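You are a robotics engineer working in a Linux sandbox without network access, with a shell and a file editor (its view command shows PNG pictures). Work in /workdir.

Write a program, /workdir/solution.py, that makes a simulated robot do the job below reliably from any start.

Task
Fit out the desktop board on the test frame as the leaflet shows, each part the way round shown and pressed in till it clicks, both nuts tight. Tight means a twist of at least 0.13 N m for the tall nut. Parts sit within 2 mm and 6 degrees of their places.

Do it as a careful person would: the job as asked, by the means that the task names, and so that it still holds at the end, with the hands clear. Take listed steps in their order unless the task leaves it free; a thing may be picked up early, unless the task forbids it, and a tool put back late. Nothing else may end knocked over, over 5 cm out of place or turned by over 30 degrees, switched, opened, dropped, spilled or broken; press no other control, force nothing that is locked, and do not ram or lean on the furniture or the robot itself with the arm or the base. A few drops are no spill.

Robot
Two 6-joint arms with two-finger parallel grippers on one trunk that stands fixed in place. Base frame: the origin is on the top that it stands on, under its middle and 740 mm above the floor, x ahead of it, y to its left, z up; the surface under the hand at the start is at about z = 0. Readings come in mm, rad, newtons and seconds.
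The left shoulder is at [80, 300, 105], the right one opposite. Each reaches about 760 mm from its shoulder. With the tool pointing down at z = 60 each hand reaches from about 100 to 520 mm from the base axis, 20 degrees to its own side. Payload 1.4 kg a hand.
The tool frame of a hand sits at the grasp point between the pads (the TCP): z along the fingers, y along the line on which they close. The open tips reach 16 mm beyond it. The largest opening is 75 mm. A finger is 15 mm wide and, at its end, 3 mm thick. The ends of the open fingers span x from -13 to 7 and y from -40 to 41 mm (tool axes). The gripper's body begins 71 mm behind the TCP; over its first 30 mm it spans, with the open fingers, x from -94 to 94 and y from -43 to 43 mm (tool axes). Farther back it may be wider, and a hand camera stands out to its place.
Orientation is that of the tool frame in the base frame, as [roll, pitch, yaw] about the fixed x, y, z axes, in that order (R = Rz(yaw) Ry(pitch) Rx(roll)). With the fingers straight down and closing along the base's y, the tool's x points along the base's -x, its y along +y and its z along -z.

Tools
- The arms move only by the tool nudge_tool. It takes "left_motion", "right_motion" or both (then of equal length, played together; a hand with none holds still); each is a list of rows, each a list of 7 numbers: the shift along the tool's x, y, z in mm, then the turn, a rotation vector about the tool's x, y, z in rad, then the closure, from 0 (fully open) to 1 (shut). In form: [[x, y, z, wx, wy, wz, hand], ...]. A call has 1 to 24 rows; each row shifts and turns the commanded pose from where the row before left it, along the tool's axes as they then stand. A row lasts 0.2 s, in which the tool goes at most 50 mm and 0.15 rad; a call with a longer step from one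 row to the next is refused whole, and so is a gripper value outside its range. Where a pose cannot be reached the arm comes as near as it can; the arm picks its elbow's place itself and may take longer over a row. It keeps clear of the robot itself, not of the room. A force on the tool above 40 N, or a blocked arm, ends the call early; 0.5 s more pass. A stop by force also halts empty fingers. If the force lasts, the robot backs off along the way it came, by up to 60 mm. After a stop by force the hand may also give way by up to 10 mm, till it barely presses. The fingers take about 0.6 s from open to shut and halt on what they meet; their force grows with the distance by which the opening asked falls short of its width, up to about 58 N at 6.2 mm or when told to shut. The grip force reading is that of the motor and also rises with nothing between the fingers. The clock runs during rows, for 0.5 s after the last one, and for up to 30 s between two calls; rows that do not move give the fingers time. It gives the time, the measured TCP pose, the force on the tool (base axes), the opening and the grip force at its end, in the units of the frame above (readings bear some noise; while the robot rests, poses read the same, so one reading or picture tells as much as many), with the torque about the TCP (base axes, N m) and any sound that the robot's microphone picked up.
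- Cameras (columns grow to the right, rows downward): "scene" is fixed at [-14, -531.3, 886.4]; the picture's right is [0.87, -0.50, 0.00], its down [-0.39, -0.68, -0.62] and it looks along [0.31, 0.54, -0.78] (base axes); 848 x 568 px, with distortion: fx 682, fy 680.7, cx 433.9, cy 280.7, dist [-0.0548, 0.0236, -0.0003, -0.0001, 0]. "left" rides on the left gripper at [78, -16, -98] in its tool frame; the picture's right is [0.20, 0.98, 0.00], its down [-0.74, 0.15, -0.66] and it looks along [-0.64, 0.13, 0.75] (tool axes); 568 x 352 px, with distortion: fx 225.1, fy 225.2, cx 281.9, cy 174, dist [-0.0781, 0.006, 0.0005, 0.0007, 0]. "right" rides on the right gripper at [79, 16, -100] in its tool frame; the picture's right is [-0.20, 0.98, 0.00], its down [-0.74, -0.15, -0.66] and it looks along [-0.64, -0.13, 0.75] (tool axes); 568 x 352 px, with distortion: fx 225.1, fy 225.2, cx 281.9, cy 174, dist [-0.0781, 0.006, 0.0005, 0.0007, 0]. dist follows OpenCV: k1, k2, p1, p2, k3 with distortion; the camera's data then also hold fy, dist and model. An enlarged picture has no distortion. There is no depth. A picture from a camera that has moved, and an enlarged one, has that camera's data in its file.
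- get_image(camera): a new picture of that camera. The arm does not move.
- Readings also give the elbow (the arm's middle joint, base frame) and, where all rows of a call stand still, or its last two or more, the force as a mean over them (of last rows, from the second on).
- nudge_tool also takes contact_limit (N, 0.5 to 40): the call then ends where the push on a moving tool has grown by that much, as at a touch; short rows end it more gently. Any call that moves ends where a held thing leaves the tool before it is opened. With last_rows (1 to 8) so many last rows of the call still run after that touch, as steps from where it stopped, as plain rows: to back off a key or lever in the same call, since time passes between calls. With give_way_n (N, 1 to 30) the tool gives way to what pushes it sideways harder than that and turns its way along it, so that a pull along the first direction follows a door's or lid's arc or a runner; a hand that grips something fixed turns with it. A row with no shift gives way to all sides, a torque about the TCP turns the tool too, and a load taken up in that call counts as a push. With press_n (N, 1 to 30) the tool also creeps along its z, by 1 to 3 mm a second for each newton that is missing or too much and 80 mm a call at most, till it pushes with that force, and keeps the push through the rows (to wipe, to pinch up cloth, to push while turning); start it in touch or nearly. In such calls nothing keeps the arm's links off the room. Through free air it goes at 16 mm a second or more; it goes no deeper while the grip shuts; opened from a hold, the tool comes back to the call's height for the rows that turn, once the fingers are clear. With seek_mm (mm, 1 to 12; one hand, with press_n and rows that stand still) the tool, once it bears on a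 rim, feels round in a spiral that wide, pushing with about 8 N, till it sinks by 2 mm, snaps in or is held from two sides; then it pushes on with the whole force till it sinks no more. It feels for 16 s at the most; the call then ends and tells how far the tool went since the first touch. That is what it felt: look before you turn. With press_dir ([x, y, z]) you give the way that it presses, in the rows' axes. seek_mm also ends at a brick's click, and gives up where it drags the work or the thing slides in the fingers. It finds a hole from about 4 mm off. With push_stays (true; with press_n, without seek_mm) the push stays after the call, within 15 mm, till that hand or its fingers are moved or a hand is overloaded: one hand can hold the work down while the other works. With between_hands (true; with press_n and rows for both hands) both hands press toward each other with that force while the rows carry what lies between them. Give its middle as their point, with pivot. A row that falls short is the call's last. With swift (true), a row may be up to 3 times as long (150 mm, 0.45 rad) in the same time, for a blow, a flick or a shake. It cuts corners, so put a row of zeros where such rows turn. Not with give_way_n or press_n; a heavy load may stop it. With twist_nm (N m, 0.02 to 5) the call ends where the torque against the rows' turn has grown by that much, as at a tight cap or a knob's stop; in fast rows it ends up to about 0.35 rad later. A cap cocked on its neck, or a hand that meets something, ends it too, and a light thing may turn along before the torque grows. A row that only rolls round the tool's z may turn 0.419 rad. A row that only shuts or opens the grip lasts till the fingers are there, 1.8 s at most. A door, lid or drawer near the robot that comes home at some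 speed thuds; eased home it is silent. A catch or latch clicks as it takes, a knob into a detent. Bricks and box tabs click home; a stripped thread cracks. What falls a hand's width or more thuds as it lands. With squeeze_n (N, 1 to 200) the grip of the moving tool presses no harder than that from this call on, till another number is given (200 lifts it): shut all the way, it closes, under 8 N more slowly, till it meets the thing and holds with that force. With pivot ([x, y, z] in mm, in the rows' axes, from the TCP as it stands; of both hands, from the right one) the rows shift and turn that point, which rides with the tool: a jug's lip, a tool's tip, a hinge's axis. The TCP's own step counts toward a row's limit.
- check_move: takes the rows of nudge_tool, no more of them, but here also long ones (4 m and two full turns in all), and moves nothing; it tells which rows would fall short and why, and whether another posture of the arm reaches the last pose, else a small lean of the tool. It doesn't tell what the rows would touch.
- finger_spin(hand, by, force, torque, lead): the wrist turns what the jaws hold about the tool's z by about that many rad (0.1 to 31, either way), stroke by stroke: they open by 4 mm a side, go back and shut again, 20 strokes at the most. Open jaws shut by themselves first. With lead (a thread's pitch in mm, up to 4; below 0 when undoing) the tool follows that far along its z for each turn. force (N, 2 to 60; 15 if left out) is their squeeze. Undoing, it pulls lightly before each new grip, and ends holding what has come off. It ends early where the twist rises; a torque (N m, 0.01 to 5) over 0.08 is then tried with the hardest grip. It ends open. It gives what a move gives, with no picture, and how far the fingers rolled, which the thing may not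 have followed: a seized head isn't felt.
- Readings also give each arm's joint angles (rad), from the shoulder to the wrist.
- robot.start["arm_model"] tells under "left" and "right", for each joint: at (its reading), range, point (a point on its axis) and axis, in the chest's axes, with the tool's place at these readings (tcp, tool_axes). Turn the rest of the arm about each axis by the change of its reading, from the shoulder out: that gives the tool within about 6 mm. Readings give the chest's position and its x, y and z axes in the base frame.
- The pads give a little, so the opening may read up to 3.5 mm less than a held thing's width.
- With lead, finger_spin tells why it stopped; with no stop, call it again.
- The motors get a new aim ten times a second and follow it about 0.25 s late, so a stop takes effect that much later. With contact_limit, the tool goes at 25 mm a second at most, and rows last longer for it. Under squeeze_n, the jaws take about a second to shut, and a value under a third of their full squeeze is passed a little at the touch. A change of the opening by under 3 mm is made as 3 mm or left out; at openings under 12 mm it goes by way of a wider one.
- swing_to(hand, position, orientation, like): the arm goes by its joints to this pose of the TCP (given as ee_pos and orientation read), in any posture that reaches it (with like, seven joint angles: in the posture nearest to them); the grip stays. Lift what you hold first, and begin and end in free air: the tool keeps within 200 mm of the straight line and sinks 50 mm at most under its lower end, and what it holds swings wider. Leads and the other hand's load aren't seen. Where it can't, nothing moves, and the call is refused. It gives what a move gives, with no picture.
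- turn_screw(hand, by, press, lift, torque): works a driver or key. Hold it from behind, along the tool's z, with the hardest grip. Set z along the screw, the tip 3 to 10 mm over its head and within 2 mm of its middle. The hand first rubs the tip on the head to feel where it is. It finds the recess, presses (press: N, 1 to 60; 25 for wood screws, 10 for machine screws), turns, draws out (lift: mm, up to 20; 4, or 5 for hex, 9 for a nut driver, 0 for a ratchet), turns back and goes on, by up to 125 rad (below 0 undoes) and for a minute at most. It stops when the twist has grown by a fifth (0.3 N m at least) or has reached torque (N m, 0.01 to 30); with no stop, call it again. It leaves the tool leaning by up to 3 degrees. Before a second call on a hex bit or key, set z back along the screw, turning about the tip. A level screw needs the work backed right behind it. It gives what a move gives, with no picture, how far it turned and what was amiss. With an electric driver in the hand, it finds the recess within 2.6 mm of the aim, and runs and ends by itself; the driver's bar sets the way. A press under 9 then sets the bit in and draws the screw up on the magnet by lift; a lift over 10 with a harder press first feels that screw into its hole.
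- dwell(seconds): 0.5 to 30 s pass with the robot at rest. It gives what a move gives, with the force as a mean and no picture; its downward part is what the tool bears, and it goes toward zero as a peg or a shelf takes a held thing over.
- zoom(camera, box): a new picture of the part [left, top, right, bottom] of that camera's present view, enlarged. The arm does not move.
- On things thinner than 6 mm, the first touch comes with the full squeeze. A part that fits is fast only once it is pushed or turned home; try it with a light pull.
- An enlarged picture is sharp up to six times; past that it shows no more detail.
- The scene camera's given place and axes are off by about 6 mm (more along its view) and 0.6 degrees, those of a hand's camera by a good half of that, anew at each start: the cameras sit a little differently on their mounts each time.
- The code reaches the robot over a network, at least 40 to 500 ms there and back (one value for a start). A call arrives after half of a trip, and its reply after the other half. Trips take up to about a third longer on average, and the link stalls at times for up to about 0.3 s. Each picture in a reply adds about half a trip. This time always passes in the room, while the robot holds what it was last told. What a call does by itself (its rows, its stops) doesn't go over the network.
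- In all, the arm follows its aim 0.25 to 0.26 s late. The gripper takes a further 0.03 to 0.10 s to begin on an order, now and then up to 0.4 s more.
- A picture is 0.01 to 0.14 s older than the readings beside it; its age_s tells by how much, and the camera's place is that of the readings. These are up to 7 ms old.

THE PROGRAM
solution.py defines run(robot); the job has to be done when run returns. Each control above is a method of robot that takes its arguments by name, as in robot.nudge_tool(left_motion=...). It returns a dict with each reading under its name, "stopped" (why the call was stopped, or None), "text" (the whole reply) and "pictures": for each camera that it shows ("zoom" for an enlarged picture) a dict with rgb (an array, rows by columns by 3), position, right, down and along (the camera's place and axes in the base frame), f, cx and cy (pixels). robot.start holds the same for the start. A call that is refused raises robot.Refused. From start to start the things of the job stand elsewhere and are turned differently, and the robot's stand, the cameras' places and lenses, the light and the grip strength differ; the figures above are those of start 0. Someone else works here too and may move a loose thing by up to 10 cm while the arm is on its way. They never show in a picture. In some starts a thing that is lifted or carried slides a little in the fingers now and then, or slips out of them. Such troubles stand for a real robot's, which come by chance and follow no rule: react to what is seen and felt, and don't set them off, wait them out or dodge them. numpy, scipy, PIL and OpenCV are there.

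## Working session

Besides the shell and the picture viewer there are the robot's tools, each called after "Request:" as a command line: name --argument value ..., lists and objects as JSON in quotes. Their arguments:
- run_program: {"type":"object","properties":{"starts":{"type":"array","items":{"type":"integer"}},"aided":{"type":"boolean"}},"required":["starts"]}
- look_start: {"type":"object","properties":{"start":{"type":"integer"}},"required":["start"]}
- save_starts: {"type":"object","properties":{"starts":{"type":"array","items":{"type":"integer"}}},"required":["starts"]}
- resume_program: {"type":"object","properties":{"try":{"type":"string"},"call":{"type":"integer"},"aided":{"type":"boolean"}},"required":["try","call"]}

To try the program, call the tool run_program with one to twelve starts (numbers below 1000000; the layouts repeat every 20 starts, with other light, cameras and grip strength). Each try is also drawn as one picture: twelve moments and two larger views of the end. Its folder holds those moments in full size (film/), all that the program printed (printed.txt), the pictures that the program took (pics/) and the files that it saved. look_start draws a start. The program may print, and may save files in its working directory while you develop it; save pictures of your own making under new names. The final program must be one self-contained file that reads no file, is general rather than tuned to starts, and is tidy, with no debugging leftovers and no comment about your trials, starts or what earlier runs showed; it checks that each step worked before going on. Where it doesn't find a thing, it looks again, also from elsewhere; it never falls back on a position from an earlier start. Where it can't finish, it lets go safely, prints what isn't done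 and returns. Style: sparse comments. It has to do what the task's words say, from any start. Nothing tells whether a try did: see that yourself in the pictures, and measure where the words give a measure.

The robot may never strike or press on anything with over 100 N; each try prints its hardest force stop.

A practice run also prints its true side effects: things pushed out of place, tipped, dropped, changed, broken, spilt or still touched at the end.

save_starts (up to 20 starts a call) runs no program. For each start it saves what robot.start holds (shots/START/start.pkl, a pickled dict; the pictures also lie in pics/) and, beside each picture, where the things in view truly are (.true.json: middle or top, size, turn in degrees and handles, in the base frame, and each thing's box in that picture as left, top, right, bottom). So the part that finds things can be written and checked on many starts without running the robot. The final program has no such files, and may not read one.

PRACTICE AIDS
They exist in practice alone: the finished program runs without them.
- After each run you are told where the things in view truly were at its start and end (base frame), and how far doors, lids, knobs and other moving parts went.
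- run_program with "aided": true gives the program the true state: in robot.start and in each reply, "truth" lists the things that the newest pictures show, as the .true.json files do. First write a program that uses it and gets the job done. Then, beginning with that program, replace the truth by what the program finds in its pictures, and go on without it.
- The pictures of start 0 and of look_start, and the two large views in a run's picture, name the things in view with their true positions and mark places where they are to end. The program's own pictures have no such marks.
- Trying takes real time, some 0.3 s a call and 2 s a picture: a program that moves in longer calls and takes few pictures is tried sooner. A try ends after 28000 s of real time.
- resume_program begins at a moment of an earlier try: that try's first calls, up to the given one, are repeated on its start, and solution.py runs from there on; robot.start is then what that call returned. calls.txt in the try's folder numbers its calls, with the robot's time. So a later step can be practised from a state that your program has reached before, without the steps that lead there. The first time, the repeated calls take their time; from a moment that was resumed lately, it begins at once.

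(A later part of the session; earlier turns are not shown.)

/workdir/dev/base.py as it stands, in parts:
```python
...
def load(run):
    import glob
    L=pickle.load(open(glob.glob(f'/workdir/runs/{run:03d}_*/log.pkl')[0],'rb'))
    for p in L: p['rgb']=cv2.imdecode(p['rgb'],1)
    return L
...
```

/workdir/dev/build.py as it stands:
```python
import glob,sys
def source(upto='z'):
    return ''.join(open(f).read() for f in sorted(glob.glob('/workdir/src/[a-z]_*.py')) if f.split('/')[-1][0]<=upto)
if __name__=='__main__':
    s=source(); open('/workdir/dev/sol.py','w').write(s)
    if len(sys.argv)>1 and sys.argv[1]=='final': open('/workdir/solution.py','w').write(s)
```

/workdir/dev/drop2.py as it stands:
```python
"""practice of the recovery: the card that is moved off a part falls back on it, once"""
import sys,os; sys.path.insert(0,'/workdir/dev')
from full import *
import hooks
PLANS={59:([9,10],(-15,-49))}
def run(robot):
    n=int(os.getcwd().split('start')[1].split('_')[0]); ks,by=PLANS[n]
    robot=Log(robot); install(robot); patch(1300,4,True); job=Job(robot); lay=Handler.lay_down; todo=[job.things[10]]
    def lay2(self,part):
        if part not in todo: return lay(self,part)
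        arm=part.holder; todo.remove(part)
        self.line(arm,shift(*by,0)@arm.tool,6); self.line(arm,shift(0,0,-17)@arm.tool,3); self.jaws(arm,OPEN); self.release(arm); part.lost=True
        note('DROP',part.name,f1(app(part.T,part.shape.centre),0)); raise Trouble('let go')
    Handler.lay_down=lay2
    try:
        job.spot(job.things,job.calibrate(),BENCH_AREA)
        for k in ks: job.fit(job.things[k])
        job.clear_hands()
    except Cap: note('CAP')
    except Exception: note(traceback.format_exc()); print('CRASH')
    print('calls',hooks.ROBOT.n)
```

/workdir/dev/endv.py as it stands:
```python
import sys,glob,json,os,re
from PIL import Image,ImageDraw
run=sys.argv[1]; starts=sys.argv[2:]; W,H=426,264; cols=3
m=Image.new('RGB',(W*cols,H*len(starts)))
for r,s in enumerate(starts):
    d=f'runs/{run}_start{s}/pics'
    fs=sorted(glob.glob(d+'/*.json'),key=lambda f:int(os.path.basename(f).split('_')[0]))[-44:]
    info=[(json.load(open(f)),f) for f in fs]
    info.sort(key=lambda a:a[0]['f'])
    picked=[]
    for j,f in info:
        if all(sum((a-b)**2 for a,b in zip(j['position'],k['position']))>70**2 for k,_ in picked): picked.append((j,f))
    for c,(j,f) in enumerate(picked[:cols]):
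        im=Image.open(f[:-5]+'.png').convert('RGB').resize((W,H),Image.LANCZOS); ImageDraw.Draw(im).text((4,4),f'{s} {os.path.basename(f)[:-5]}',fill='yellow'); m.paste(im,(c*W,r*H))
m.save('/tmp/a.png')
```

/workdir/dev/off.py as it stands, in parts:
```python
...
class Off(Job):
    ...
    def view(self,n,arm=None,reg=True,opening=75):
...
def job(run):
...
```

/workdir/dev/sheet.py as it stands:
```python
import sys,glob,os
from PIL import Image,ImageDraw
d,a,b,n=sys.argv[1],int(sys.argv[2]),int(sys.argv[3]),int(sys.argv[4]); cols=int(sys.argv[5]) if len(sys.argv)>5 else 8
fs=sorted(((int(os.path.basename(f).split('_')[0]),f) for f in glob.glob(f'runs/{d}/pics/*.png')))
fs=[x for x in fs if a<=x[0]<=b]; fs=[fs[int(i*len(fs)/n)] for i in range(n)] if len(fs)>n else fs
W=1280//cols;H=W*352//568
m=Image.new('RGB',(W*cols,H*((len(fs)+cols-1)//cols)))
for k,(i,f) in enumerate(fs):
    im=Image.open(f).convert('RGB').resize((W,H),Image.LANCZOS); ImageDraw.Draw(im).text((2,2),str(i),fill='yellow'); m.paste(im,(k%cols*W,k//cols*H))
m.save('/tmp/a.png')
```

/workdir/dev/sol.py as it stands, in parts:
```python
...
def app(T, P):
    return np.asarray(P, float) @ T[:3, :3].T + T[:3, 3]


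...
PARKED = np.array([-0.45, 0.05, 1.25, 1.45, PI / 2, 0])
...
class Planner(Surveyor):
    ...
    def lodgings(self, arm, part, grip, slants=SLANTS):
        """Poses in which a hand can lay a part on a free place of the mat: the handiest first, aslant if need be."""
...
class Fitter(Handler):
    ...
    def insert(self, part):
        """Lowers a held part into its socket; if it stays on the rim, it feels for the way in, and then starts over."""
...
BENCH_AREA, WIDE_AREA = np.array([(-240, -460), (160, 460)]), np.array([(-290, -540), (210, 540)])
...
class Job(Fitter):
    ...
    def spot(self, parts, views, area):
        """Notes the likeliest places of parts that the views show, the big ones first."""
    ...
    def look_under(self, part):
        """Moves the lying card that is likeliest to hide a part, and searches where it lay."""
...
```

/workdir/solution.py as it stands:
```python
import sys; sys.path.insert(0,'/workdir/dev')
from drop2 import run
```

```bash
cd /workdir; cat runs/036_start59/brief.txt; grep -E "^\[[0-9]+ [0-9]+s\] (--|spot|inspect)" runs/036_start59/log.txt | cut -c1-130 | sed -n 2,40p; python3 dev/sheet.py 036_start59 96 150 16 4
```

```text
[56] > beeper
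[85] DROP graphics card (-92 -221 4)
[85] beeper: let go
[156] beeper: the left arm cannot go straight there
[196] ok beeper 0.2 0.5 0.3 k1 286s
[196] > graphics card
[290] ok graphics card 0.2 -0.1 0.3 k1 174s
[60 140s] inspect beeper e0.42 c0.67 t0.42 at (-112.5 -202.7 -0.8) z (-0.35 -0.43 -0.83) 7.9s
[64 152s] inspect beeper e0.49 c0.59 t0.49 at (-125.9 -208.3 -0.6) z (0.42 -0.09 -0.91) 6.1s
[68 162s] inspect beeper e0.75 c0.66 t0.75 at (-127.3 -195.6 -13.6) z (0.52 -0.86 -0.03) 7.4s
[72 174s] inspect graphics card e0.80 c0.66 t0.80 at (-82.8 -138.9 -12.2) z (0.17 -0.94 0.29) 0.8s
[72 174s] -- move_aside graphics card
[72 174s] -- grasp graphics card
[85 196s] -- withdraw 
[89 204s] -- look_near graphics card
[99 226s] spot grap(-101 -190 2)+6 12s
[103 243s] inspect beeper e0.68 c0.54 t0.68 at (-128.7 -196.3 -13.2) z (0.51 -0.86 -0.06) 1.3s
[107 249s] inspect graphics card e0.87 c0.56 t0.87 at (-101.6 -191.2 5.4) z (0.28 -0.95 -0.14) 0.6s
[107 249s] -- move_aside graphics card
[107 249s] -- grasp graphics card
[117 266s] -- lay_down graphics card
[119 273s] -- let_go graphics card
[125 282s] inspect beeper e0.85 c0.65 t0.85 at (-128.8 -195.1 -14.3) z (0.52 -0.85 -0.01) 1.0s
[125 282s] -- grasp beeper
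[134 300s] -- hand_over beeper
[147 321s] -- hover beeper
[156 336s] -- withdraw 
[160 347s] -- hover beeper
[190 386s] -- let_go beeper
[201 404s] inspect graphics card e0.86 c0.66 t0.86 at (-112.0 -321.7 -8.3) z (-0.50 -0.87 -0.02) 0.9s
[201 404s] -- grasp graphics card
[211 422s] -- hand_over graphics card
[224 443s] -- hand_over graphics card
[238 474s] -- hover graphics card
[268 528s] -- let_go graphics card
[274 530s] -- shove graphics card
[274 530s] -- grasp graphics card
[286 560s] -- let_go graphics card
[290 563s] -- withdraw 
```

View /tmp/a.png

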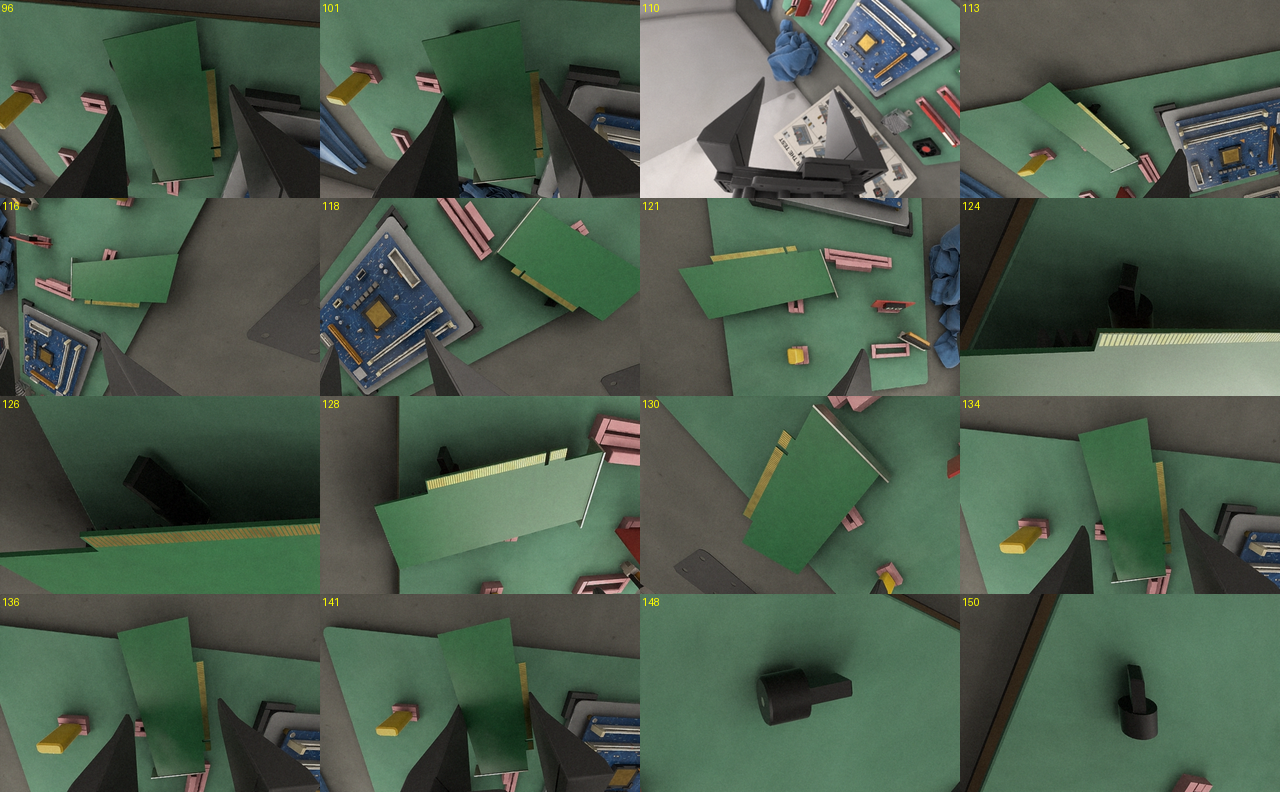

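```bash
cd /workdir; cat > /tmp/lu.py <<'E'
import sys,json; sys.path.insert(0,'/workdir/dev')
import off
from det import *
r=off.job('034_start139')
for p,(T,g) in zip(r.things,pickle.load(open('/tmp/T139.pkl','rb'))): p.T=T
for a in r.arms: a.q=PARKED.copy(); a.opening=75
for p in r.things[:9]: p.T=p.seat.copy(); p.planted=p.done=True
b,c=r.things[9:11]; r.current=b
ns=sorted(r.files)
# the real views after the card had slipped
V=[r.view(n,r.right) for n in (1308,1310,1312,1315)]
for v in V: v.rgb=v.rgb.astype(np.float32)
r.first_views=r.views; c.source=c.T; c.lifts=1; c.lost=True; b.lost=True
r.spot([c],V,np.clip(c.T[:2,3]+[[-170],[170]],*WIDE_AREA)); print('card',app(c.T,c.shape.centre).round(),'(true -92 -222 -8)')
def pick(part,arm,grip):
    L=next(r.lodgings(arm,part,grip)); print('  pick',part.name,arm.name,grip.width,'lay at',app(L,part.shape.centre).round(),L[2,1].round(2))
r.pick=pick; r.lay_down=lambda p:None; r.confirm=lambda p,e:True; r.look_near=lambda p:print('  look near',p.name,p.T[:3,3].round())
r.look_under(b); b.T=None; r.look_under(b); print(c.lifts)
E
python3 /tmp/lu.py; python3 dev/build.py; python3 dev/lint.py; cp dev/sol.py dev/sol_037.py; python3 dev/build.py final; cmp solution.py dev/sol_037.py && echo same; diff dev/sol_034.py solution.py
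```

```text
card [ -92. -222.   -8.] (true -92 -222 -8)
  pick graphics card right 60 lay at [-130. -350.  -13.] 1.0
  look near beeper [ -92. -222.   -8.]
  pick graphics card right 60 lay at [-130. -350.  -13.] 1.0
  look near beeper [ -92. -222.   -8.]
3
unused: []
long lines: [] lines 2586
same
434c434
<         self.T = self.spread = self.seat = self.holder = self.grip = None
---
>         self.T = self.spread = self.seat = self.source = self.holder = self.grip = None
436c436
<         self.guesses, self.rejected, self.clicks, self.pushes, self.source = [], [], 0, 0, None
---
>         self.guesses, self.rejected, self.clicks, self.pushes, self.lifts = [], [], 0, 0, 0
1767c1767
< STANDOFF, LIFT = 28.0, 30.0
---
> STANDOFF, LIFT, SLANTS = 28.0, 30.0, (0, 0.5, 1)
1915c1915
<     def lodgings(self, arm, part, grip):
---
>     def lodgings(self, arm, part, grip, slants=SLANTS):
1920c1920,1921
<         taken = self.loose(part) + [(HOLDERS, HERE), (part.shape, part.source)]
---
>         taken = [(thing.shape, thing.T) for thing in self.things if thing.T is not None and thing is not part]
>         taken += [(HOLDERS, HERE), (part.shape, part.source)]
1922c1923
<         for slant in 0, 0.5, 1:
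---
>         for slant in slants:
2363c2364
<             hints = strewn(part, views, scene, area, self.chance) if part is self.current else []
---
>             hints = strewn(part, views, scene, area, self.chance) if part is self.current or part.lost else []
2390c2391
<                  and abs(card.T[2, 2]) < 0.7 and card.source is None and not card.planted]
---
>                  and abs(card.T[2, 2]) < 0.7 and not card.planted]
2392,2393c2393,2396
<             card = min(cards, key=lambda c: part.T is not None and clearance(part.outline(), [(c.shape, c.T)], 900))
<             if self.confirm(card, DOUBTFUL) and self.move_aside(card):
---
>             cards.sort(key=lambda card: part.T is not None and clearance(part.outline(), [(card.shape, card.T)], 900))
>             card = min(cards, key=lambda card: card.lifts)
>             card.lifts += 1
>             if self.confirm(card, DOUBTFUL) and (self.move_aside(card) or self.move_aside(card, True)):
2415c2418
<         for k, look in enumerate((self.look_near, self.look_everywhere, self.look_near, self.look_under, self.look_under)):
---
>         for k, look in enumerate((self.look_near, self.look_everywhere, self.look_near, self.look_under)):
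2432,2436c2435,2439
<         options = [(cost, arm, grip) for arm in self.arms
<                    for cost, grip in self.options(arm, part, part.T, part.grips + part.nips * lenient, False, 8, lenient)]
<         part.source = part.T
<         for _, arm, grip in sorted(options, key=lambda option: option[0]):
<             if next(self.lodgings(arm, part, grip), None) is not None:
---
>         grips, part.source = part.grips + part.nips * lenient, part.T
>         options = [(cost + 1.5 * slant, slant, arm, grip) for arm in self.arms
>                    for cost, grip in self.options(arm, part, part.T, grips, False, 8, lenient) for slant in SLANTS]
>         for _, slant, arm, grip in sorted(options, key=lambda option: option[0]):
>             if next(self.lodgings(arm, part, grip, [slant]), None) is not None:
2519a2523,2525
>             for other in self.things:
>                 if other.lost and other is not part:
>                     self.look_near(other)
```

Request:
run_program --starts '[141,144,145,149,151,152,155,157,158,159]'

```text
start 141: the program ran to its end; ended at 1993 s after 1117 calls; force stops 0; side effects: none; picture: runs/037_start141/film.png
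truly, at the start (base frame, mm): finned cooler middle [440.0, 100.0, 25.0], turned -90.0 degrees; tall nut middle [220.0, 311.0, 7.0], turned -54.0 degrees; tall nut middle [188.0, 219.0, 7.0], turned 172.0 degrees; cooler fan middle [444.0, 190.0, 16.0], turned -177.0 degrees; red memory stick middle [370.0, 150.0, 24.0], turned -90.0 degrees; red memory stick middle [320.0, 150.0, 24.0], turned -90.0 degrees; graphics card middle [209.0, -41.0, 16.0], turned -80.0 degrees; red test card middle [413.0, -350.0, 36.0], turned -90.0 degrees; power module middle [190.0, -359.0, 11.0], turned -180.0 degrees; beeper middle [317.0, -293.0, 14.0], turned 85.0 degrees; yellow boot stick middle [285.0, -415.0, 32.0], turned -90.0 degrees; rumpled work t-shirt middle [592.0, -307.0, 44.0], its own corners (two of the hem, then the upper outer ends) [[498.0, -315.0, 3.0], [602.0, -289.0, 2.0], [511.0, -436.0, 12.0], [523.0, -248.0, 1.0]], the middle of its top edge [702.0, -339.0, 5.0], 12% lying open; test frame middle [355.0, -100.0, 29.0], turned -90.0 degrees; green work board middle [345.0, -100.0, 11.0], turned -90.0 degrees; desktop leaflet middle [625.0, 140.0, 133.0], turned -87.0 degrees; folded work t-shirt middle [411.0, -684.0, 9.0], turned -91.0 degrees
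truly, at the end (base frame, mm): finned cooler middle [364.0, -119.0, 55.0], turned -90.0 degrees; tall nut middle [363.0, -78.0, 63.0], turned 83.0 degrees; cooler fan middle [364.0, -119.0, 76.0], turned 180.0 degrees; graphics card middle [362.0, -41.0, 66.0], turned -90.0 degrees; red test card middle [391.0, -12.0, 60.0], turned -90.0 degrees; power module middle [385.0, -191.0, 51.0], turned -90.0 degrees; beeper middle [423.0, -75.0, 44.0], turned -90.0 degrees; yellow boot stick middle [423.0, -138.0, 57.0], turned 90.0 degrees; folded work t-shirt middle [394.0, -689.0, 29.0], turned -89.0 degrees; rumpled work t-shirt middle [592.0, -307.0, 44.0], its own corners (two of the hem, then the upper outer ends) [[498.0, -315.0, 3.0], [602.0, -289.0, 2.0], [511.0, -436.0, 12.0], [523.0, -248.0, 1.0]], the middle of its top edge [702.0, -339.0, 5.0], 12% lying open; folded work t-shirt middle [411.0, -684.0, 9.0], turned -91.0 degrees; test frame middle [355.0, -100.0, 29.0], turned -90.0 degrees; green work board middle [345.0, -100.0, 11.0], turned -90.0 degrees; desktop leaflet middle [625.0, 140.0, 133.0], turned -87.0 degrees
The board is fitted out.

start 144: the program ran to its end; ended at 1666 s after 1184 calls; force stops 1, the hardest at 41 N; side effects: none; picture: runs/037_start144/film.png
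truly, at the start (base frame, mm): desktop processor middle [210.0, 125.0, 18.0], turned -90.0 degrees; finned cooler middle [390.0, 150.0, 25.0], turned -90.0 degrees; tall nut middle [127.0, 165.0, 7.0], turned 141.0 degrees; cooler fan middle [390.0, 265.0, 16.0], turned -90.0 degrees; red memory stick middle [320.0, 200.0, 24.0], turned -90.0 degrees; red memory stick middle [270.0, 200.0, 24.0], turned -90.0 degrees; graphics card middle [174.0, -274.0, 16.0], turned -96.0 degrees; red test card middle [363.0, -300.0, 36.0], turned -90.0 degrees; power module middle [270.0, -361.0, 14.0], turned 18.0 degrees; beeper middle [325.0, -414.0, 14.0], turned -78.0 degrees; yellow boot stick middle [235.0, -365.0, 32.0], turned -90.0 degrees; rumpled work t-shirt middle [542.0, -257.0, 44.0], its own corners (two of the hem, then the upper outer ends) [[448.0, -265.0, 3.0], [552.0, -239.0, 2.0], [461.0, -386.0, 12.0], [473.0, -198.0, 1.0]], the middle of its top edge [652.0, -289.0, 5.0], 12% lying open; desktop leaflet middle [554.0, 165.0, 133.0], turned -92.0 degrees; test frame middle [305.0, -50.0, 29.0], turned -90.0 degrees; green work board middle [295.0, -50.0, 11.0], turned -90.0 degrees; folded work t-shirt middle [361.0, -634.0, 9.0], turned -91.0 degrees
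truly, at the end (base frame, mm): finned cooler middle [313.0, -69.0, 55.0], turned -90.0 degrees; tall nut middle [313.0, -108.0, 63.0], turned -121.0 degrees; tall nut middle [313.0, -28.0, 63.0], turned -151.0 degrees; cooler fan middle [313.0, -69.0, 76.0], turned -180.0 degrees; red memory stick middle [259.0, -74.0, 48.0], turned -90.0 degrees; red memory stick middle [234.0, -74.0, 48.0], turned -90.0 degrees; graphics card middle [311.0, 9.0, 66.0], turned -90.0 degrees; red test card middle [341.0, 39.0, 60.0], turned -90.0 degrees; power module middle [335.0, -140.0, 51.0], turned -90.0 degrees; beeper middle [373.0, -25.0, 44.0], turned -90.0 degrees; yellow boot stick middle [373.0, -88.0, 57.0], turned -90.0 degrees; folded work t-shirt middle [344.0, -639.0, 29.0], turned -89.0 degrees; folded work t-shirt middle [361.0, -634.0, 9.0], turned -91.0 degrees; rumpled work t-shirt middle [542.0, -257.0, 44.0], its own corners (two of the hem, then the upper outer ends) [[448.0, -265.0, 3.0], [552.0, -239.0, 2.0], [461.0, -386.0, 12.0], [473.0, -198.0, 1.0]], the middle of its top edge [652.0, -289.0, 5.0], 12% lying open; desktop leaflet middle [554.0, 165.0, 133.0], turned -92.0 degrees; test frame middle [305.0, -50.0, 29.0], turned -90.0 degrees
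graphics card: no free way for the left arm
The board is fitted out.

start 145: the program ran to its end; ended at 1925 s after 1226 calls; force stops 0; side effects: none; picture: runs/037_start145/film.png
truly, at the start (base frame, mm): desktop processor middle [260.0, 225.0, 18.0], turned -90.0 degrees; finned cooler middle [440.0, 250.0, 25.0], turned -90.0 degrees; tall nut middle [302.0, 409.0, 15.0], turned 76.0 degrees; tall nut middle [204.0, 223.0, 13.0], turned 131.0 degrees; cooler fan middle [454.0, 400.0, 16.0], turned -124.0 degrees; red memory stick middle [370.0, 300.0, 24.0], turned -90.0 degrees; red memory stick middle [320.0, 300.0, 24.0], turned -90.0 degrees; graphics card middle [217.0, -65.0, 16.0], turned 82.0 degrees; red test card middle [413.0, -200.0, 36.0], turned -90.0 degrees; power module middle [292.0, -108.0, 14.0], turned -18.0 degrees; beeper middle [191.0, 24.0, 6.0], turned -165.0 degrees; yellow boot stick middle [285.0, -265.0, 32.0], turned -90.0 degrees; desktop leaflet middle [627.0, 196.0, 133.0], turned -87.0 degrees; rumpled work t-shirt middle [592.0, -157.0, 44.0], its own corners (two of the hem, then the upper outer ends) [[498.0, -165.0, 3.0], [602.0, -139.0, 2.0], [511.0, -286.0, 12.0], [523.0, -98.0, 1.0]], the middle of its top edge [702.0, -189.0, 5.0], 12% lying open; folded work t-shirt middle [394.0, -539.0, 29.0], turned -89.0 degrees; folded work t-shirt middle [411.0, -534.0, 9.0], turned -91.0 degrees
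truly, at the end (base frame, mm): finned cooler middle [364.0, 32.0, 55.0], turned -90.0 degrees; tall nut middle [363.0, 73.0, 63.0], turned 134.0 degrees; cooler fan middle [364.0, 32.0, 76.0], turned 90.0 degrees; red memory stick middle [309.0, 27.0, 48.0], turned -90.0 degrees; red memory stick middle [284.0, 27.0, 48.0], turned -90.0 degrees; graphics card middle [362.0, 110.0, 66.0], turned -90.0 degrees; red test card middle [391.0, 140.0, 60.0], turned -90.0 degrees; power module middle [385.0, -39.0, 51.0], turned -90.0 degrees; yellow boot stick middle [423.0, 13.0, 57.0], turned -90.0 degrees; folded work t-shirt middle [394.0, -539.0, 29.0], turned -89.0 degrees; folded work t-shirt middle [411.0, -534.0, 9.0], turned -91.0 degrees; desktop leaflet middle [627.0, 196.0, 133.0], turned -87.0 degrees; rumpled work t-shirt middle [592.0, -157.0, 44.0], its own corners (two of the hem, then the upper outer ends) [[498.0, -165.0, 3.0], [602.0, -139.0, 2.0], [511.0, -286.0, 12.0], [523.0, -98.0, 1.0]], the middle of its top edge [702.0, -189.0, 5.0], 12% lying open
processor: the processor has shifted in the fingers
The board is fitted out.

start 149: the program ran to its end; ended at 2105 s after 1400 calls; force stops 3, the hardest at 44 N; side effects: none; picture: runs/037_start149/film.png
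truly, at the start (base frame, mm): desktop processor middle [260.0, 75.0, 18.0], turned -90.0 degrees; finned cooler middle [440.0, 100.0, 25.0], turned -90.0 degrees; tall nut middle [354.0, 289.0, 12.0], turned 90.0 degrees; tall nut middle [202.0, 150.0, 12.0], turned -136.0 degrees; cooler fan middle [440.0, 215.0, 16.0], turned -90.0 degrees; red memory stick middle [370.0, 150.0, 24.0], turned -90.0 degrees; red memory stick middle [320.0, 150.0, 24.0], turned -90.0 degrees; graphics card middle [235.0, -325.0, 15.0], turned -58.0 degrees; red test card middle [413.0, -350.0, 36.0], turned -90.0 degrees; power module middle [371.0, -386.0, 14.0], turned -72.0 degrees; beeper middle [473.0, -446.0, 14.0], turned 17.0 degrees; yellow boot stick middle [285.0, -415.0, 32.0], turned -90.0 degrees; rumpled work t-shirt middle [592.0, -307.0, 44.0], its own corners (two of the hem, then the upper outer ends) [[498.0, -315.0, 3.0], [602.0, -289.0, 2.0], [511.0, -436.0, 12.0], [523.0, -248.0, 1.0]], the middle of its top edge [702.0, -339.0, 5.0], 12% lying open; test frame middle [355.0, -100.0, 29.0], turned -90.0 degrees; green work board middle [345.0, -100.0, 11.0], turned -90.0 degrees; desktop leaflet middle [601.0, 49.0, 133.0], turned -90.0 degrees
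truly, at the end (base frame, mm): finned cooler middle [365.0, -120.0, 55.0], turned -90.0 degrees; tall nut middle [364.0, -159.0, 63.0], turned 27.0 degrees; tall nut middle [364.0, -79.0, 63.0], turned -60.0 degrees; cooler fan middle [365.0, -120.0, 76.0], turned 90.0 degrees; red memory stick middle [309.0, -125.0, 48.0], turned -90.0 degrees; red memory stick middle [285.0, -125.0, 49.0], turned -90.0 degrees; graphics card middle [362.0, -42.0, 66.0], turned -90.0 degrees; red test card middle [392.0, -13.0, 60.0], turned -90.0 degrees; power module middle [386.0, -192.0, 51.0], turned -90.0 degrees; beeper middle [424.0, -76.0, 44.0], turned -91.0 degrees; yellow boot stick middle [424.0, -140.0, 57.0], turned -90.0 degrees; folded work t-shirt middle [394.0, -689.0, 29.0], turned -89.0 degrees; rumpled work t-shirt middle [592.0, -307.0, 44.0], its own corners (two of the hem, then the upper outer ends) [[498.0, -315.0, 3.0], [602.0, -289.0, 2.0], [511.0, -436.0, 12.0], [523.0, -248.0, 1.0]], the middle of its top edge [702.0, -339.0, 5.0], 12% lying open; folded work t-shirt middle [411.0, -684.0, 9.0], turned -91.0 degrees; test frame middle [356.0, -101.0, 29.0], turned -90.0 degrees; green work board middle [346.0, -101.0, 11.0], turned -90.0 degrees
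power module: the fingers do not shut on the power module
beeper: the beeper has shifted in the fingers
The board is fitted out.

start 151: the program ran to its end; ended at 1910 s after 1205 calls; force stops 0; side effects: none; picture: runs/037_start151/film.png
truly, at the start (base frame, mm): desktop processor middle [260.0, 75.0, 18.0], turned -90.0 degrees; finned cooler middle [440.0, 100.0, 25.0], turned -90.0 degrees; tall nut middle [202.0, -54.0, 12.0], turned 168.0 degrees; tall nut middle [237.0, 299.0, 7.0], turned 56.0 degrees; cooler fan middle [419.0, 194.0, 16.0], turned 66.0 degrees; red memory stick middle [370.0, 150.0, 24.0], turned -90.0 degrees; red memory stick middle [320.0, 150.0, 24.0], turned -90.0 degrees; graphics card middle [413.0, -330.0, 19.0], turned -73.0 degrees; red test card middle [425.0, -382.0, 14.0], turned -90.0 degrees; power module middle [206.0, -445.0, 14.0], turned 168.0 degrees; beeper middle [335.0, -391.0, 14.0], turned -52.0 degrees; yellow boot stick middle [285.0, -415.0, 32.0], turned -90.0 degrees; rumpled work t-shirt middle [592.0, -307.0, 44.0], its own corners (two of the hem, then the upper outer ends) [[498.0, -315.0, 3.0], [602.0, -289.0, 2.0], [511.0, -436.0, 12.0], [523.0, -248.0, 1.0]], the middle of its top edge [702.0, -339.0, 5.0], 12% lying open; test frame middle [355.0, -100.0, 29.0], turned -90.0 degrees; green work board middle [345.0, -100.0, 11.0], turned -90.0 degrees; desktop leaflet middle [623.0, 29.0, 133.0], turned -87.0 degrees
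truly, at the end (base frame, mm): finned cooler middle [363.0, -119.0, 55.0], turned -90.0 degrees; tall nut middle [363.0, -159.0, 63.0], turned -5.0 degrees; tall nut middle [363.0, -79.0, 63.0], turned -52.0 degrees; cooler fan middle [363.0, -119.0, 76.0], turned 90.0 degrees; red memory stick middle [309.0, -125.0, 48.0], turned -90.0 degrees; red memory stick middle [284.0, -124.0, 48.0], turned -90.0 degrees; graphics card middle [361.0, -41.0, 66.0], turned -90.0 degrees; red test card middle [391.0, -12.0, 60.0], turned -90.0 degrees; power module middle [385.0, -191.0, 51.0], turned -90.0 degrees; beeper middle [423.0, -76.0, 44.0], turned 91.0 degrees; yellow boot stick middle [423.0, -139.0, 57.0], turned 90.0 degrees; folded work t-shirt middle [394.0, -689.0, 29.0], turned -89.0 degrees; folded work t-shirt middle [411.0, -684.0, 9.0], turned -91.0 degrees; rumpled work t-shirt middle [592.0, -307.0, 44.0], its own corners (two of the hem, then the upper outer ends) [[498.0, -315.0, 3.0], [602.0, -289.0, 2.0], [511.0, -436.0, 12.0], [523.0, -248.0, 1.0]], the middle of its top edge [702.0, -339.0, 5.0], 12% lying open; test frame middle [355.0, -101.0, 29.0], turned -90.0 degrees; green work board middle [345.0, -100.0, 11.0], turned -90.0 degrees
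fan: the fan is not where it was
The board is fitted out.

start 152: the program ran to its end; ended at 1829 s after 1102 calls; force stops 0; side effects: none; picture: runs/037_start152/film.png
truly, at the start (base frame, mm): desktop processor middle [260.0, 125.0, 18.0], turned -90.0 degrees; finned cooler middle [457.0, 133.0, 25.0], turned 85.0 degrees; tall nut middle [210.0, -27.0, 15.0], turned 178.0 degrees; tall nut middle [231.0, 307.0, 15.0], turned 143.0 degrees; cooler fan middle [460.0, 288.0, 16.0], turned -169.0 degrees; red memory stick middle [370.0, 200.0, 24.0], turned -90.0 degrees; red memory stick middle [320.0, 200.0, 24.0], turned -90.0 degrees; graphics card middle [196.0, -344.0, 15.0], turned -177.0 degrees; red test card middle [413.0, -300.0, 36.0], turned -90.0 degrees; power module middle [270.0, -218.0, 14.0], turned 79.0 degrees; beeper middle [194.0, -55.0, 10.0], turned 157.0 degrees; yellow boot stick middle [285.0, -365.0, 32.0], turned -90.0 degrees; rumpled work t-shirt middle [592.0, -257.0, 44.0], its own corners (two of the hem, then the upper outer ends) [[498.0, -265.0, 3.0], [602.0, -239.0, 2.0], [511.0, -386.0, 12.0], [523.0, -198.0, 1.0]], the middle of its top edge [702.0, -289.0, 5.0], 12% lying open; test frame middle [355.0, -50.0, 29.0], turned -90.0 degrees; green work board middle [345.0, -50.0, 11.0], turned -90.0 degrees; desktop leaflet middle [609.0, 86.0, 133.0], turned -91.0 degrees
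truly, at the end (base frame, mm): finned cooler middle [364.0, -69.0, 55.0], turned 90.0 degrees; tall nut middle [363.0, -108.0, 63.0], turned 125.0 degrees; tall nut middle [363.0, -28.0, 63.0], turned 175.0 degrees; cooler fan middle [364.0, -69.0, 76.0], turned -179.0 degrees; red memory stick middle [309.0, -74.0, 48.0], turned -90.0 degrees; red memory stick middle [284.0, -74.0, 48.0], turned -90.0 degrees; graphics card middle [361.0, 9.0, 66.0], turned -90.0 degrees; red test card middle [391.0, 39.0, 60.0], turned -90.0 degrees; power module middle [385.0, -140.0, 51.0], turned -90.0 degrees; beeper middle [423.0, -25.0, 44.0], turned -89.0 degrees; yellow boot stick middle [423.0, -88.0, 57.0], turned 90.0 degrees; folded work t-shirt middle [394.0, -639.0, 29.0], turned -89.0 degrees; folded work t-shirt middle [411.0, -634.0, 9.0], turned -91.0 degrees; rumpled work t-shirt middle [592.0, -257.0, 44.0], its own corners (two of the hem, then the upper outer ends) [[498.0, -265.0, 3.0], [602.0, -239.0, 2.0], [511.0, -386.0, 12.0], [523.0, -198.0, 1.0]], the middle of its top edge [702.0, -289.0, 5.0], 12% lying open; test frame middle [355.0, -50.0, 29.0], turned -90.0 degrees
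graphics card: the graphics card has slipped out of the fingers
The board is fitted out.

start 155: the program ran to its end; ended at 1931 s after 1286 calls; force stops 0; side effects: none; picture: runs/037_start155/film.png
truly, at the start (base frame, mm): desktop processor middle [260.0, 175.0, 18.0], turned -90.0 degrees; finned cooler middle [445.0, 233.0, 25.0], turned 169.0 degrees; tall nut middle [237.0, 286.0, 15.0], turned -121.0 degrees; tall nut middle [283.0, 405.0, 7.0], turned 34.0 degrees; cooler fan middle [464.0, 337.0, 16.0], turned -55.0 degrees; red memory stick middle [370.0, 250.0, 24.0], turned -90.0 degrees; red memory stick middle [320.0, 250.0, 24.0], turned -90.0 degrees; graphics card middle [208.0, -310.0, 15.0], turned 180.0 degrees; red test card middle [413.0, -250.0, 36.0], turned -90.0 degrees; power module middle [428.0, -377.0, 14.0], turned -87.0 degrees; yellow boot stick middle [285.0, -315.0, 32.0], turned -90.0 degrees; rumpled work t-shirt middle [592.0, -207.0, 44.0], its own corners (two of the hem, then the upper outer ends) [[498.0, -215.0, 3.0], [602.0, -189.0, 2.0], [511.0, -336.0, 12.0], [523.0, -148.0, 1.0]], the middle of its top edge [702.0, -239.0, 5.0], 12% lying open; desktop leaflet middle [627.0, 117.0, 133.0], turned -92.0 degrees; folded work t-shirt middle [394.0, -589.0, 29.0], turned -89.0 degrees; folded work t-shirt middle [411.0, -584.0, 9.0], turned -91.0 degrees; test frame middle [355.0, 0.0, 29.0], turned -90.0 degrees
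truly, at the end (base frame, mm): finned cooler middle [364.0, -19.0, 58.0], turned 89.0 degrees; tall nut middle [363.0, -59.0, 66.0], turned -124.0 degrees; tall nut middle [363.0, 21.0, 66.0], turned 99.0 degrees; cooler fan middle [363.0, -19.0, 79.0], turned 179.0 degrees; red memory stick middle [284.0, -24.0, 49.0], turned -91.0 degrees; red memory stick middle [309.0, -24.0, 50.0], turned -91.0 degrees; graphics card middle [362.0, 59.0, 69.0], turned -90.0 degrees; red test card middle [392.0, 88.0, 64.0], turned -91.0 degrees; power module middle [384.0, -91.0, 55.0], turned -91.0 degrees; beeper middle [424.0, 24.0, 48.0], turned -91.0 degrees; yellow boot stick middle [423.0, -39.0, 62.0], turned -90.0 degrees; folded work t-shirt middle [394.0, -589.0, 29.0], turned -89.0 degrees; folded work t-shirt middle [411.0, -584.0, 9.0], turned -91.0 degrees; rumpled work t-shirt middle [592.0, -207.0, 44.0], its own corners (two of the hem, then the upper outer ends) [[498.0, -215.0, 3.0], [602.0, -189.0, 2.0], [511.0, -336.0, 12.0], [523.0, -148.0, 1.0]], the middle of its top edge [702.0, -239.0, 5.0], 12% lying open
beeper: the beeper does not enter its socket
beeper: data must be finite, check for nan or inf values
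beeper: the left arm cannot go straight there
beeper: the left arm cannot go straight there
The board is fitted out.

start 157: the program ran to its end; ended at 6136 s after 2464 calls; force stops 0; side effects: none; picture: runs/037_start157/film.png
truly, at the start (base frame, mm): desktop processor middle [210.0, 125.0, 18.0], turned -90.0 degrees; finned cooler middle [408.0, 119.0, 25.0], turned 178.0 degrees; tall nut middle [165.0, 254.0, 15.0], turned -172.0 degrees; tall nut middle [358.0, 320.0, 15.0], turned 127.0 degrees; cooler fan middle [423.0, 242.0, 16.0], turned 163.0 degrees; red memory stick middle [320.0, 200.0, 24.0], turned -90.0 degrees; red memory stick middle [270.0, 200.0, 24.0], turned -90.0 degrees; graphics card middle [260.0, -325.0, 18.0], turned 72.0 degrees; red test card middle [363.0, -300.0, 36.0], turned -90.0 degrees; power module middle [348.0, -410.0, 14.0], turned 79.0 degrees; beeper middle [175.0, -207.0, 14.0], turned 1.0 degrees; yellow boot stick middle [235.0, -365.0, 32.0], turned -90.0 degrees; rumpled work t-shirt middle [542.0, -257.0, 44.0], its own corners (two of the hem, then the upper outer ends) [[448.0, -265.0, 3.0], [552.0, -239.0, 2.0], [461.0, -386.0, 12.0], [473.0, -198.0, 1.0]], the middle of its top edge [652.0, -289.0, 5.0], 12% lying open; desktop leaflet middle [573.0, 160.0, 133.0], turned -88.0 degrees; test frame middle [305.0, -50.0, 29.0], turned -90.0 degrees; green work board middle [295.0, -50.0, 11.0], turned -90.0 degrees
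truly, at the end (base frame, mm): finned cooler middle [313.0, -69.0, 55.0], turned 90.0 degrees; tall nut middle [313.0, -29.0, 63.0], turned 83.0 degrees; tall nut middle [313.0, -109.0, 63.0], turned 76.0 degrees; cooler fan middle [313.0, -69.0, 76.0], turned 0.0 degrees; red memory stick middle [234.0, -74.0, 48.0], turned -90.0 degrees; red memory stick middle [259.0, -74.0, 48.0], turned -90.0 degrees; graphics card middle [311.0, 9.0, 66.0], turned -90.0 degrees; red test card middle [341.0, 38.0, 60.0], turned -90.0 degrees; power module middle [334.0, -141.0, 51.0], turned -90.0 degrees; beeper middle [373.0, -26.0, 44.0], turned 90.0 degrees; yellow boot stick middle [372.0, -88.0, 57.0], turned -90.0 degrees; folded work t-shirt middle [343.0, -638.0, 29.0], turned -89.0 degrees; folded work t-shirt middle [361.0, -633.0, 9.0], turned -92.0 degrees; rumpled work t-shirt middle [542.0, -257.0, 44.0], its own corners (two of the hem, then the upper outer ends) [[448.0, -265.0, 3.0], [552.0, -239.0, 2.0], [461.0, -386.0, 12.0], [473.0, -198.0, 1.0]], the middle of its top edge [652.0, -289.0, 5.0], 12% lying open; desktop leaflet middle [573.0, 160.0, 133.0], turned -88.0 degrees; test frame middle [305.0, -50.0, 29.0], turned -90.0 degrees
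nut: the nut is not where it was
nut: the nut is not to be found
nut: the nut is not between the fingers
nut: the nut is not where it was
nut: the nut is not to be found
nut: the nut is not where it was
beeper: the beeper is not where it was
The board is fitted out.

start 158: the program ran to its end; ended at 2062 s after 1239 calls; force stops 0; side effects: none; picture: runs/037_start158/film.png
truly, at the start (base frame, mm): desktop processor middle [260.0, 175.0, 18.0], turned -90.0 degrees; finned cooler middle [440.0, 200.0, 25.0], turned -90.0 degrees; tall nut middle [215.0, 354.0, 15.0], turned 157.0 degrees; tall nut middle [217.0, 40.0, 15.0], turned -154.0 degrees; cooler fan middle [416.0, 323.0, 16.0], turned -7.0 degrees; red memory stick middle [370.0, 250.0, 24.0], turned -90.0 degrees; red memory stick middle [320.0, 250.0, 24.0], turned -90.0 degrees; graphics card middle [201.0, -307.0, 15.0], turned 180.0 degrees; red test card middle [413.0, -250.0, 36.0], turned -90.0 degrees; power module middle [224.0, -172.0, 14.0], turned -163.0 degrees; beeper middle [467.0, -186.0, 14.0], turned 41.0 degrees; yellow boot stick middle [285.0, -315.0, 32.0], turned -90.0 degrees; rumpled work t-shirt middle [592.0, -207.0, 44.0], its own corners (two of the hem, then the upper outer ends) [[498.0, -215.0, 3.0], [602.0, -189.0, 2.0], [511.0, -336.0, 12.0], [523.0, -148.0, 1.0]], the middle of its top edge [702.0, -239.0, 5.0], 12% lying open; desktop leaflet middle [627.0, 162.0, 133.0], turned -91.0 degrees; folded work t-shirt middle [394.0, -589.0, 29.0], turned -89.0 degrees; folded work t-shirt middle [411.0, -584.0, 9.0], turned -91.0 degrees
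truly, at the end (base frame, mm): finned cooler middle [364.0, -19.0, 55.0], turned -90.0 degrees; tall nut middle [364.0, 22.0, 63.0], turned -116.0 degrees; tall nut middle [364.0, -58.0, 63.0], turned 119.0 degrees; cooler fan middle [364.0, -19.0, 76.0], turned -90.0 degrees; red memory stick middle [310.0, -24.0, 48.0], turned -90.0 degrees; red memory stick middle [285.0, -24.0, 48.0], turned -90.0 degrees; graphics card middle [362.0, 60.0, 66.0], turned -90.0 degrees; red test card middle [392.0, 89.0, 60.0], turned -90.0 degrees; beeper middle [424.0, 25.0, 44.0], turned 90.0 degrees; yellow boot stick middle [423.0, -37.0, 57.0], turned 90.0 degrees; folded work t-shirt middle [394.0, -589.0, 29.0], turned -89.0 degrees; folded work t-shirt middle [411.0, -584.0, 9.0], turned -91.0 degrees; rumpled work t-shirt middle [592.0, -207.0, 44.0], its own corners (two of the hem, then the upper outer ends) [[498.0, -215.0, 3.0], [602.0, -189.0, 2.0], [511.0, -336.0, 12.0], [523.0, -148.0, 1.0]], the middle of its top edge [702.0, -239.0, 5.0], 12% lying open; desktop leaflet middle [627.0, 162.0, 133.0], turned -91.0 degrees
nut: the nut has slipped out of the fingers
The board is fitted out.

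start 159: the program ran to its end; ended at 2154 s after 1286 calls; force stops 0; side effects: none; picture: runs/037_start159/film.png
truly, at the start (base frame, mm): desktop processor middle [260.0, 175.0, 18.0], turned -90.0 degrees; finned cooler middle [455.0, 207.0, 25.0], turned -173.0 degrees; tall nut middle [275.0, 396.0, 7.0], turned -45.0 degrees; tall nut middle [330.0, 386.0, 12.0], turned 67.0 degrees; cooler fan middle [440.0, 315.0, 16.0], turned -90.0 degrees; red memory stick middle [370.0, 250.0, 24.0], turned -90.0 degrees; red memory stick middle [320.0, 250.0, 24.0], turned -90.0 degrees; graphics card middle [278.0, -173.0, 20.0], turned -69.0 degrees; red test card middle [413.0, -250.0, 36.0], turned -90.0 degrees; power module middle [453.0, -301.0, 27.0], turned -118.0 degrees; yellow boot stick middle [285.0, -315.0, 32.0], turned -90.0 degrees; rumpled work t-shirt middle [592.0, -207.0, 44.0], its own corners (two of the hem, then the upper outer ends) [[498.0, -215.0, 3.0], [602.0, -189.0, 2.0], [511.0, -336.0, 12.0], [523.0, -148.0, 1.0]], the middle of its top edge [702.0, -239.0, 5.0], 12% lying open; desktop leaflet middle [636.0, 221.0, 133.0], turned -90.0 degrees; folded work t-shirt middle [394.0, -589.0, 29.0], turned -89.0 degrees; folded work t-shirt middle [411.0, -584.0, 9.0], turned -91.0 degrees; test frame middle [355.0, 0.0, 29.0], turned -90.0 degrees
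truly, at the end (base frame, mm): finned cooler middle [364.0, -19.0, 55.0], turned 90.0 degrees; tall nut middle [363.0, -58.0, 63.0], turned -33.0 degrees; tall nut middle [363.0, 22.0, 63.0], turned 130.0 degrees; cooler fan middle [364.0, -19.0, 76.0], turned 180.0 degrees; red memory stick middle [309.0, -24.0, 48.0], turned -90.0 degrees; red memory stick middle [285.0, -24.0, 48.0], turned -90.0 degrees; graphics card middle [362.0, 60.0, 66.0], turned -90.0 degrees; red test card middle [391.0, 89.0, 60.0], turned -90.0 degrees; power module middle [385.0, -90.0, 51.0], turned -90.0 degrees; beeper middle [423.0, 25.0, 44.0], turned -89.0 degrees; yellow boot stick middle [423.0, -38.0, 57.0], turned 90.0 degrees; folded work t-shirt middle [394.0, -589.0, 29.0], turned -89.0 degrees; folded work t-shirt middle [411.0, -584.0, 9.0], turned -91.0 degrees; rumpled work t-shirt middle [592.0, -207.0, 44.0], its own corners (two of the hem, then the upper outer ends) [[498.0, -215.0, 3.0], [602.0, -189.0, 2.0], [511.0, -336.0, 12.0], [523.0, -148.0, 1.0]], the middle of its top edge [702.0, -239.0, 5.0], 12% lying open; desktop leaflet middle [636.0, 221.0, 133.0], turned -90.0 degrees
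test card: the test card is not seen at its socket
The board is fitted out.
```

```bash
cd /workdir; cmp solution.py dev/sol_037.py && echo same; python3 dev/endv.py 037 141 144 145 149 151 152 155 157 158 159; ls runs/037_start155/film; ls runs/037_start155/pics | grep -v zoom | grep png | tr '\n' ' '
```

```text
same
00_0s.png
01_49s.png
02_125s.png
03_207s.png
04_288s.png
05_463s.png
06_645s.png
07_936s.png
08_1095s.png
09_1360s.png
10_1605s.png
11_1931s.png
000_left.png 000_right.png 000_scene.png 003_left.png 009_left.png 039_right.png 044_right.png 1034_left.png 1041_left.png 1051_left.png 1062_left.png 
```

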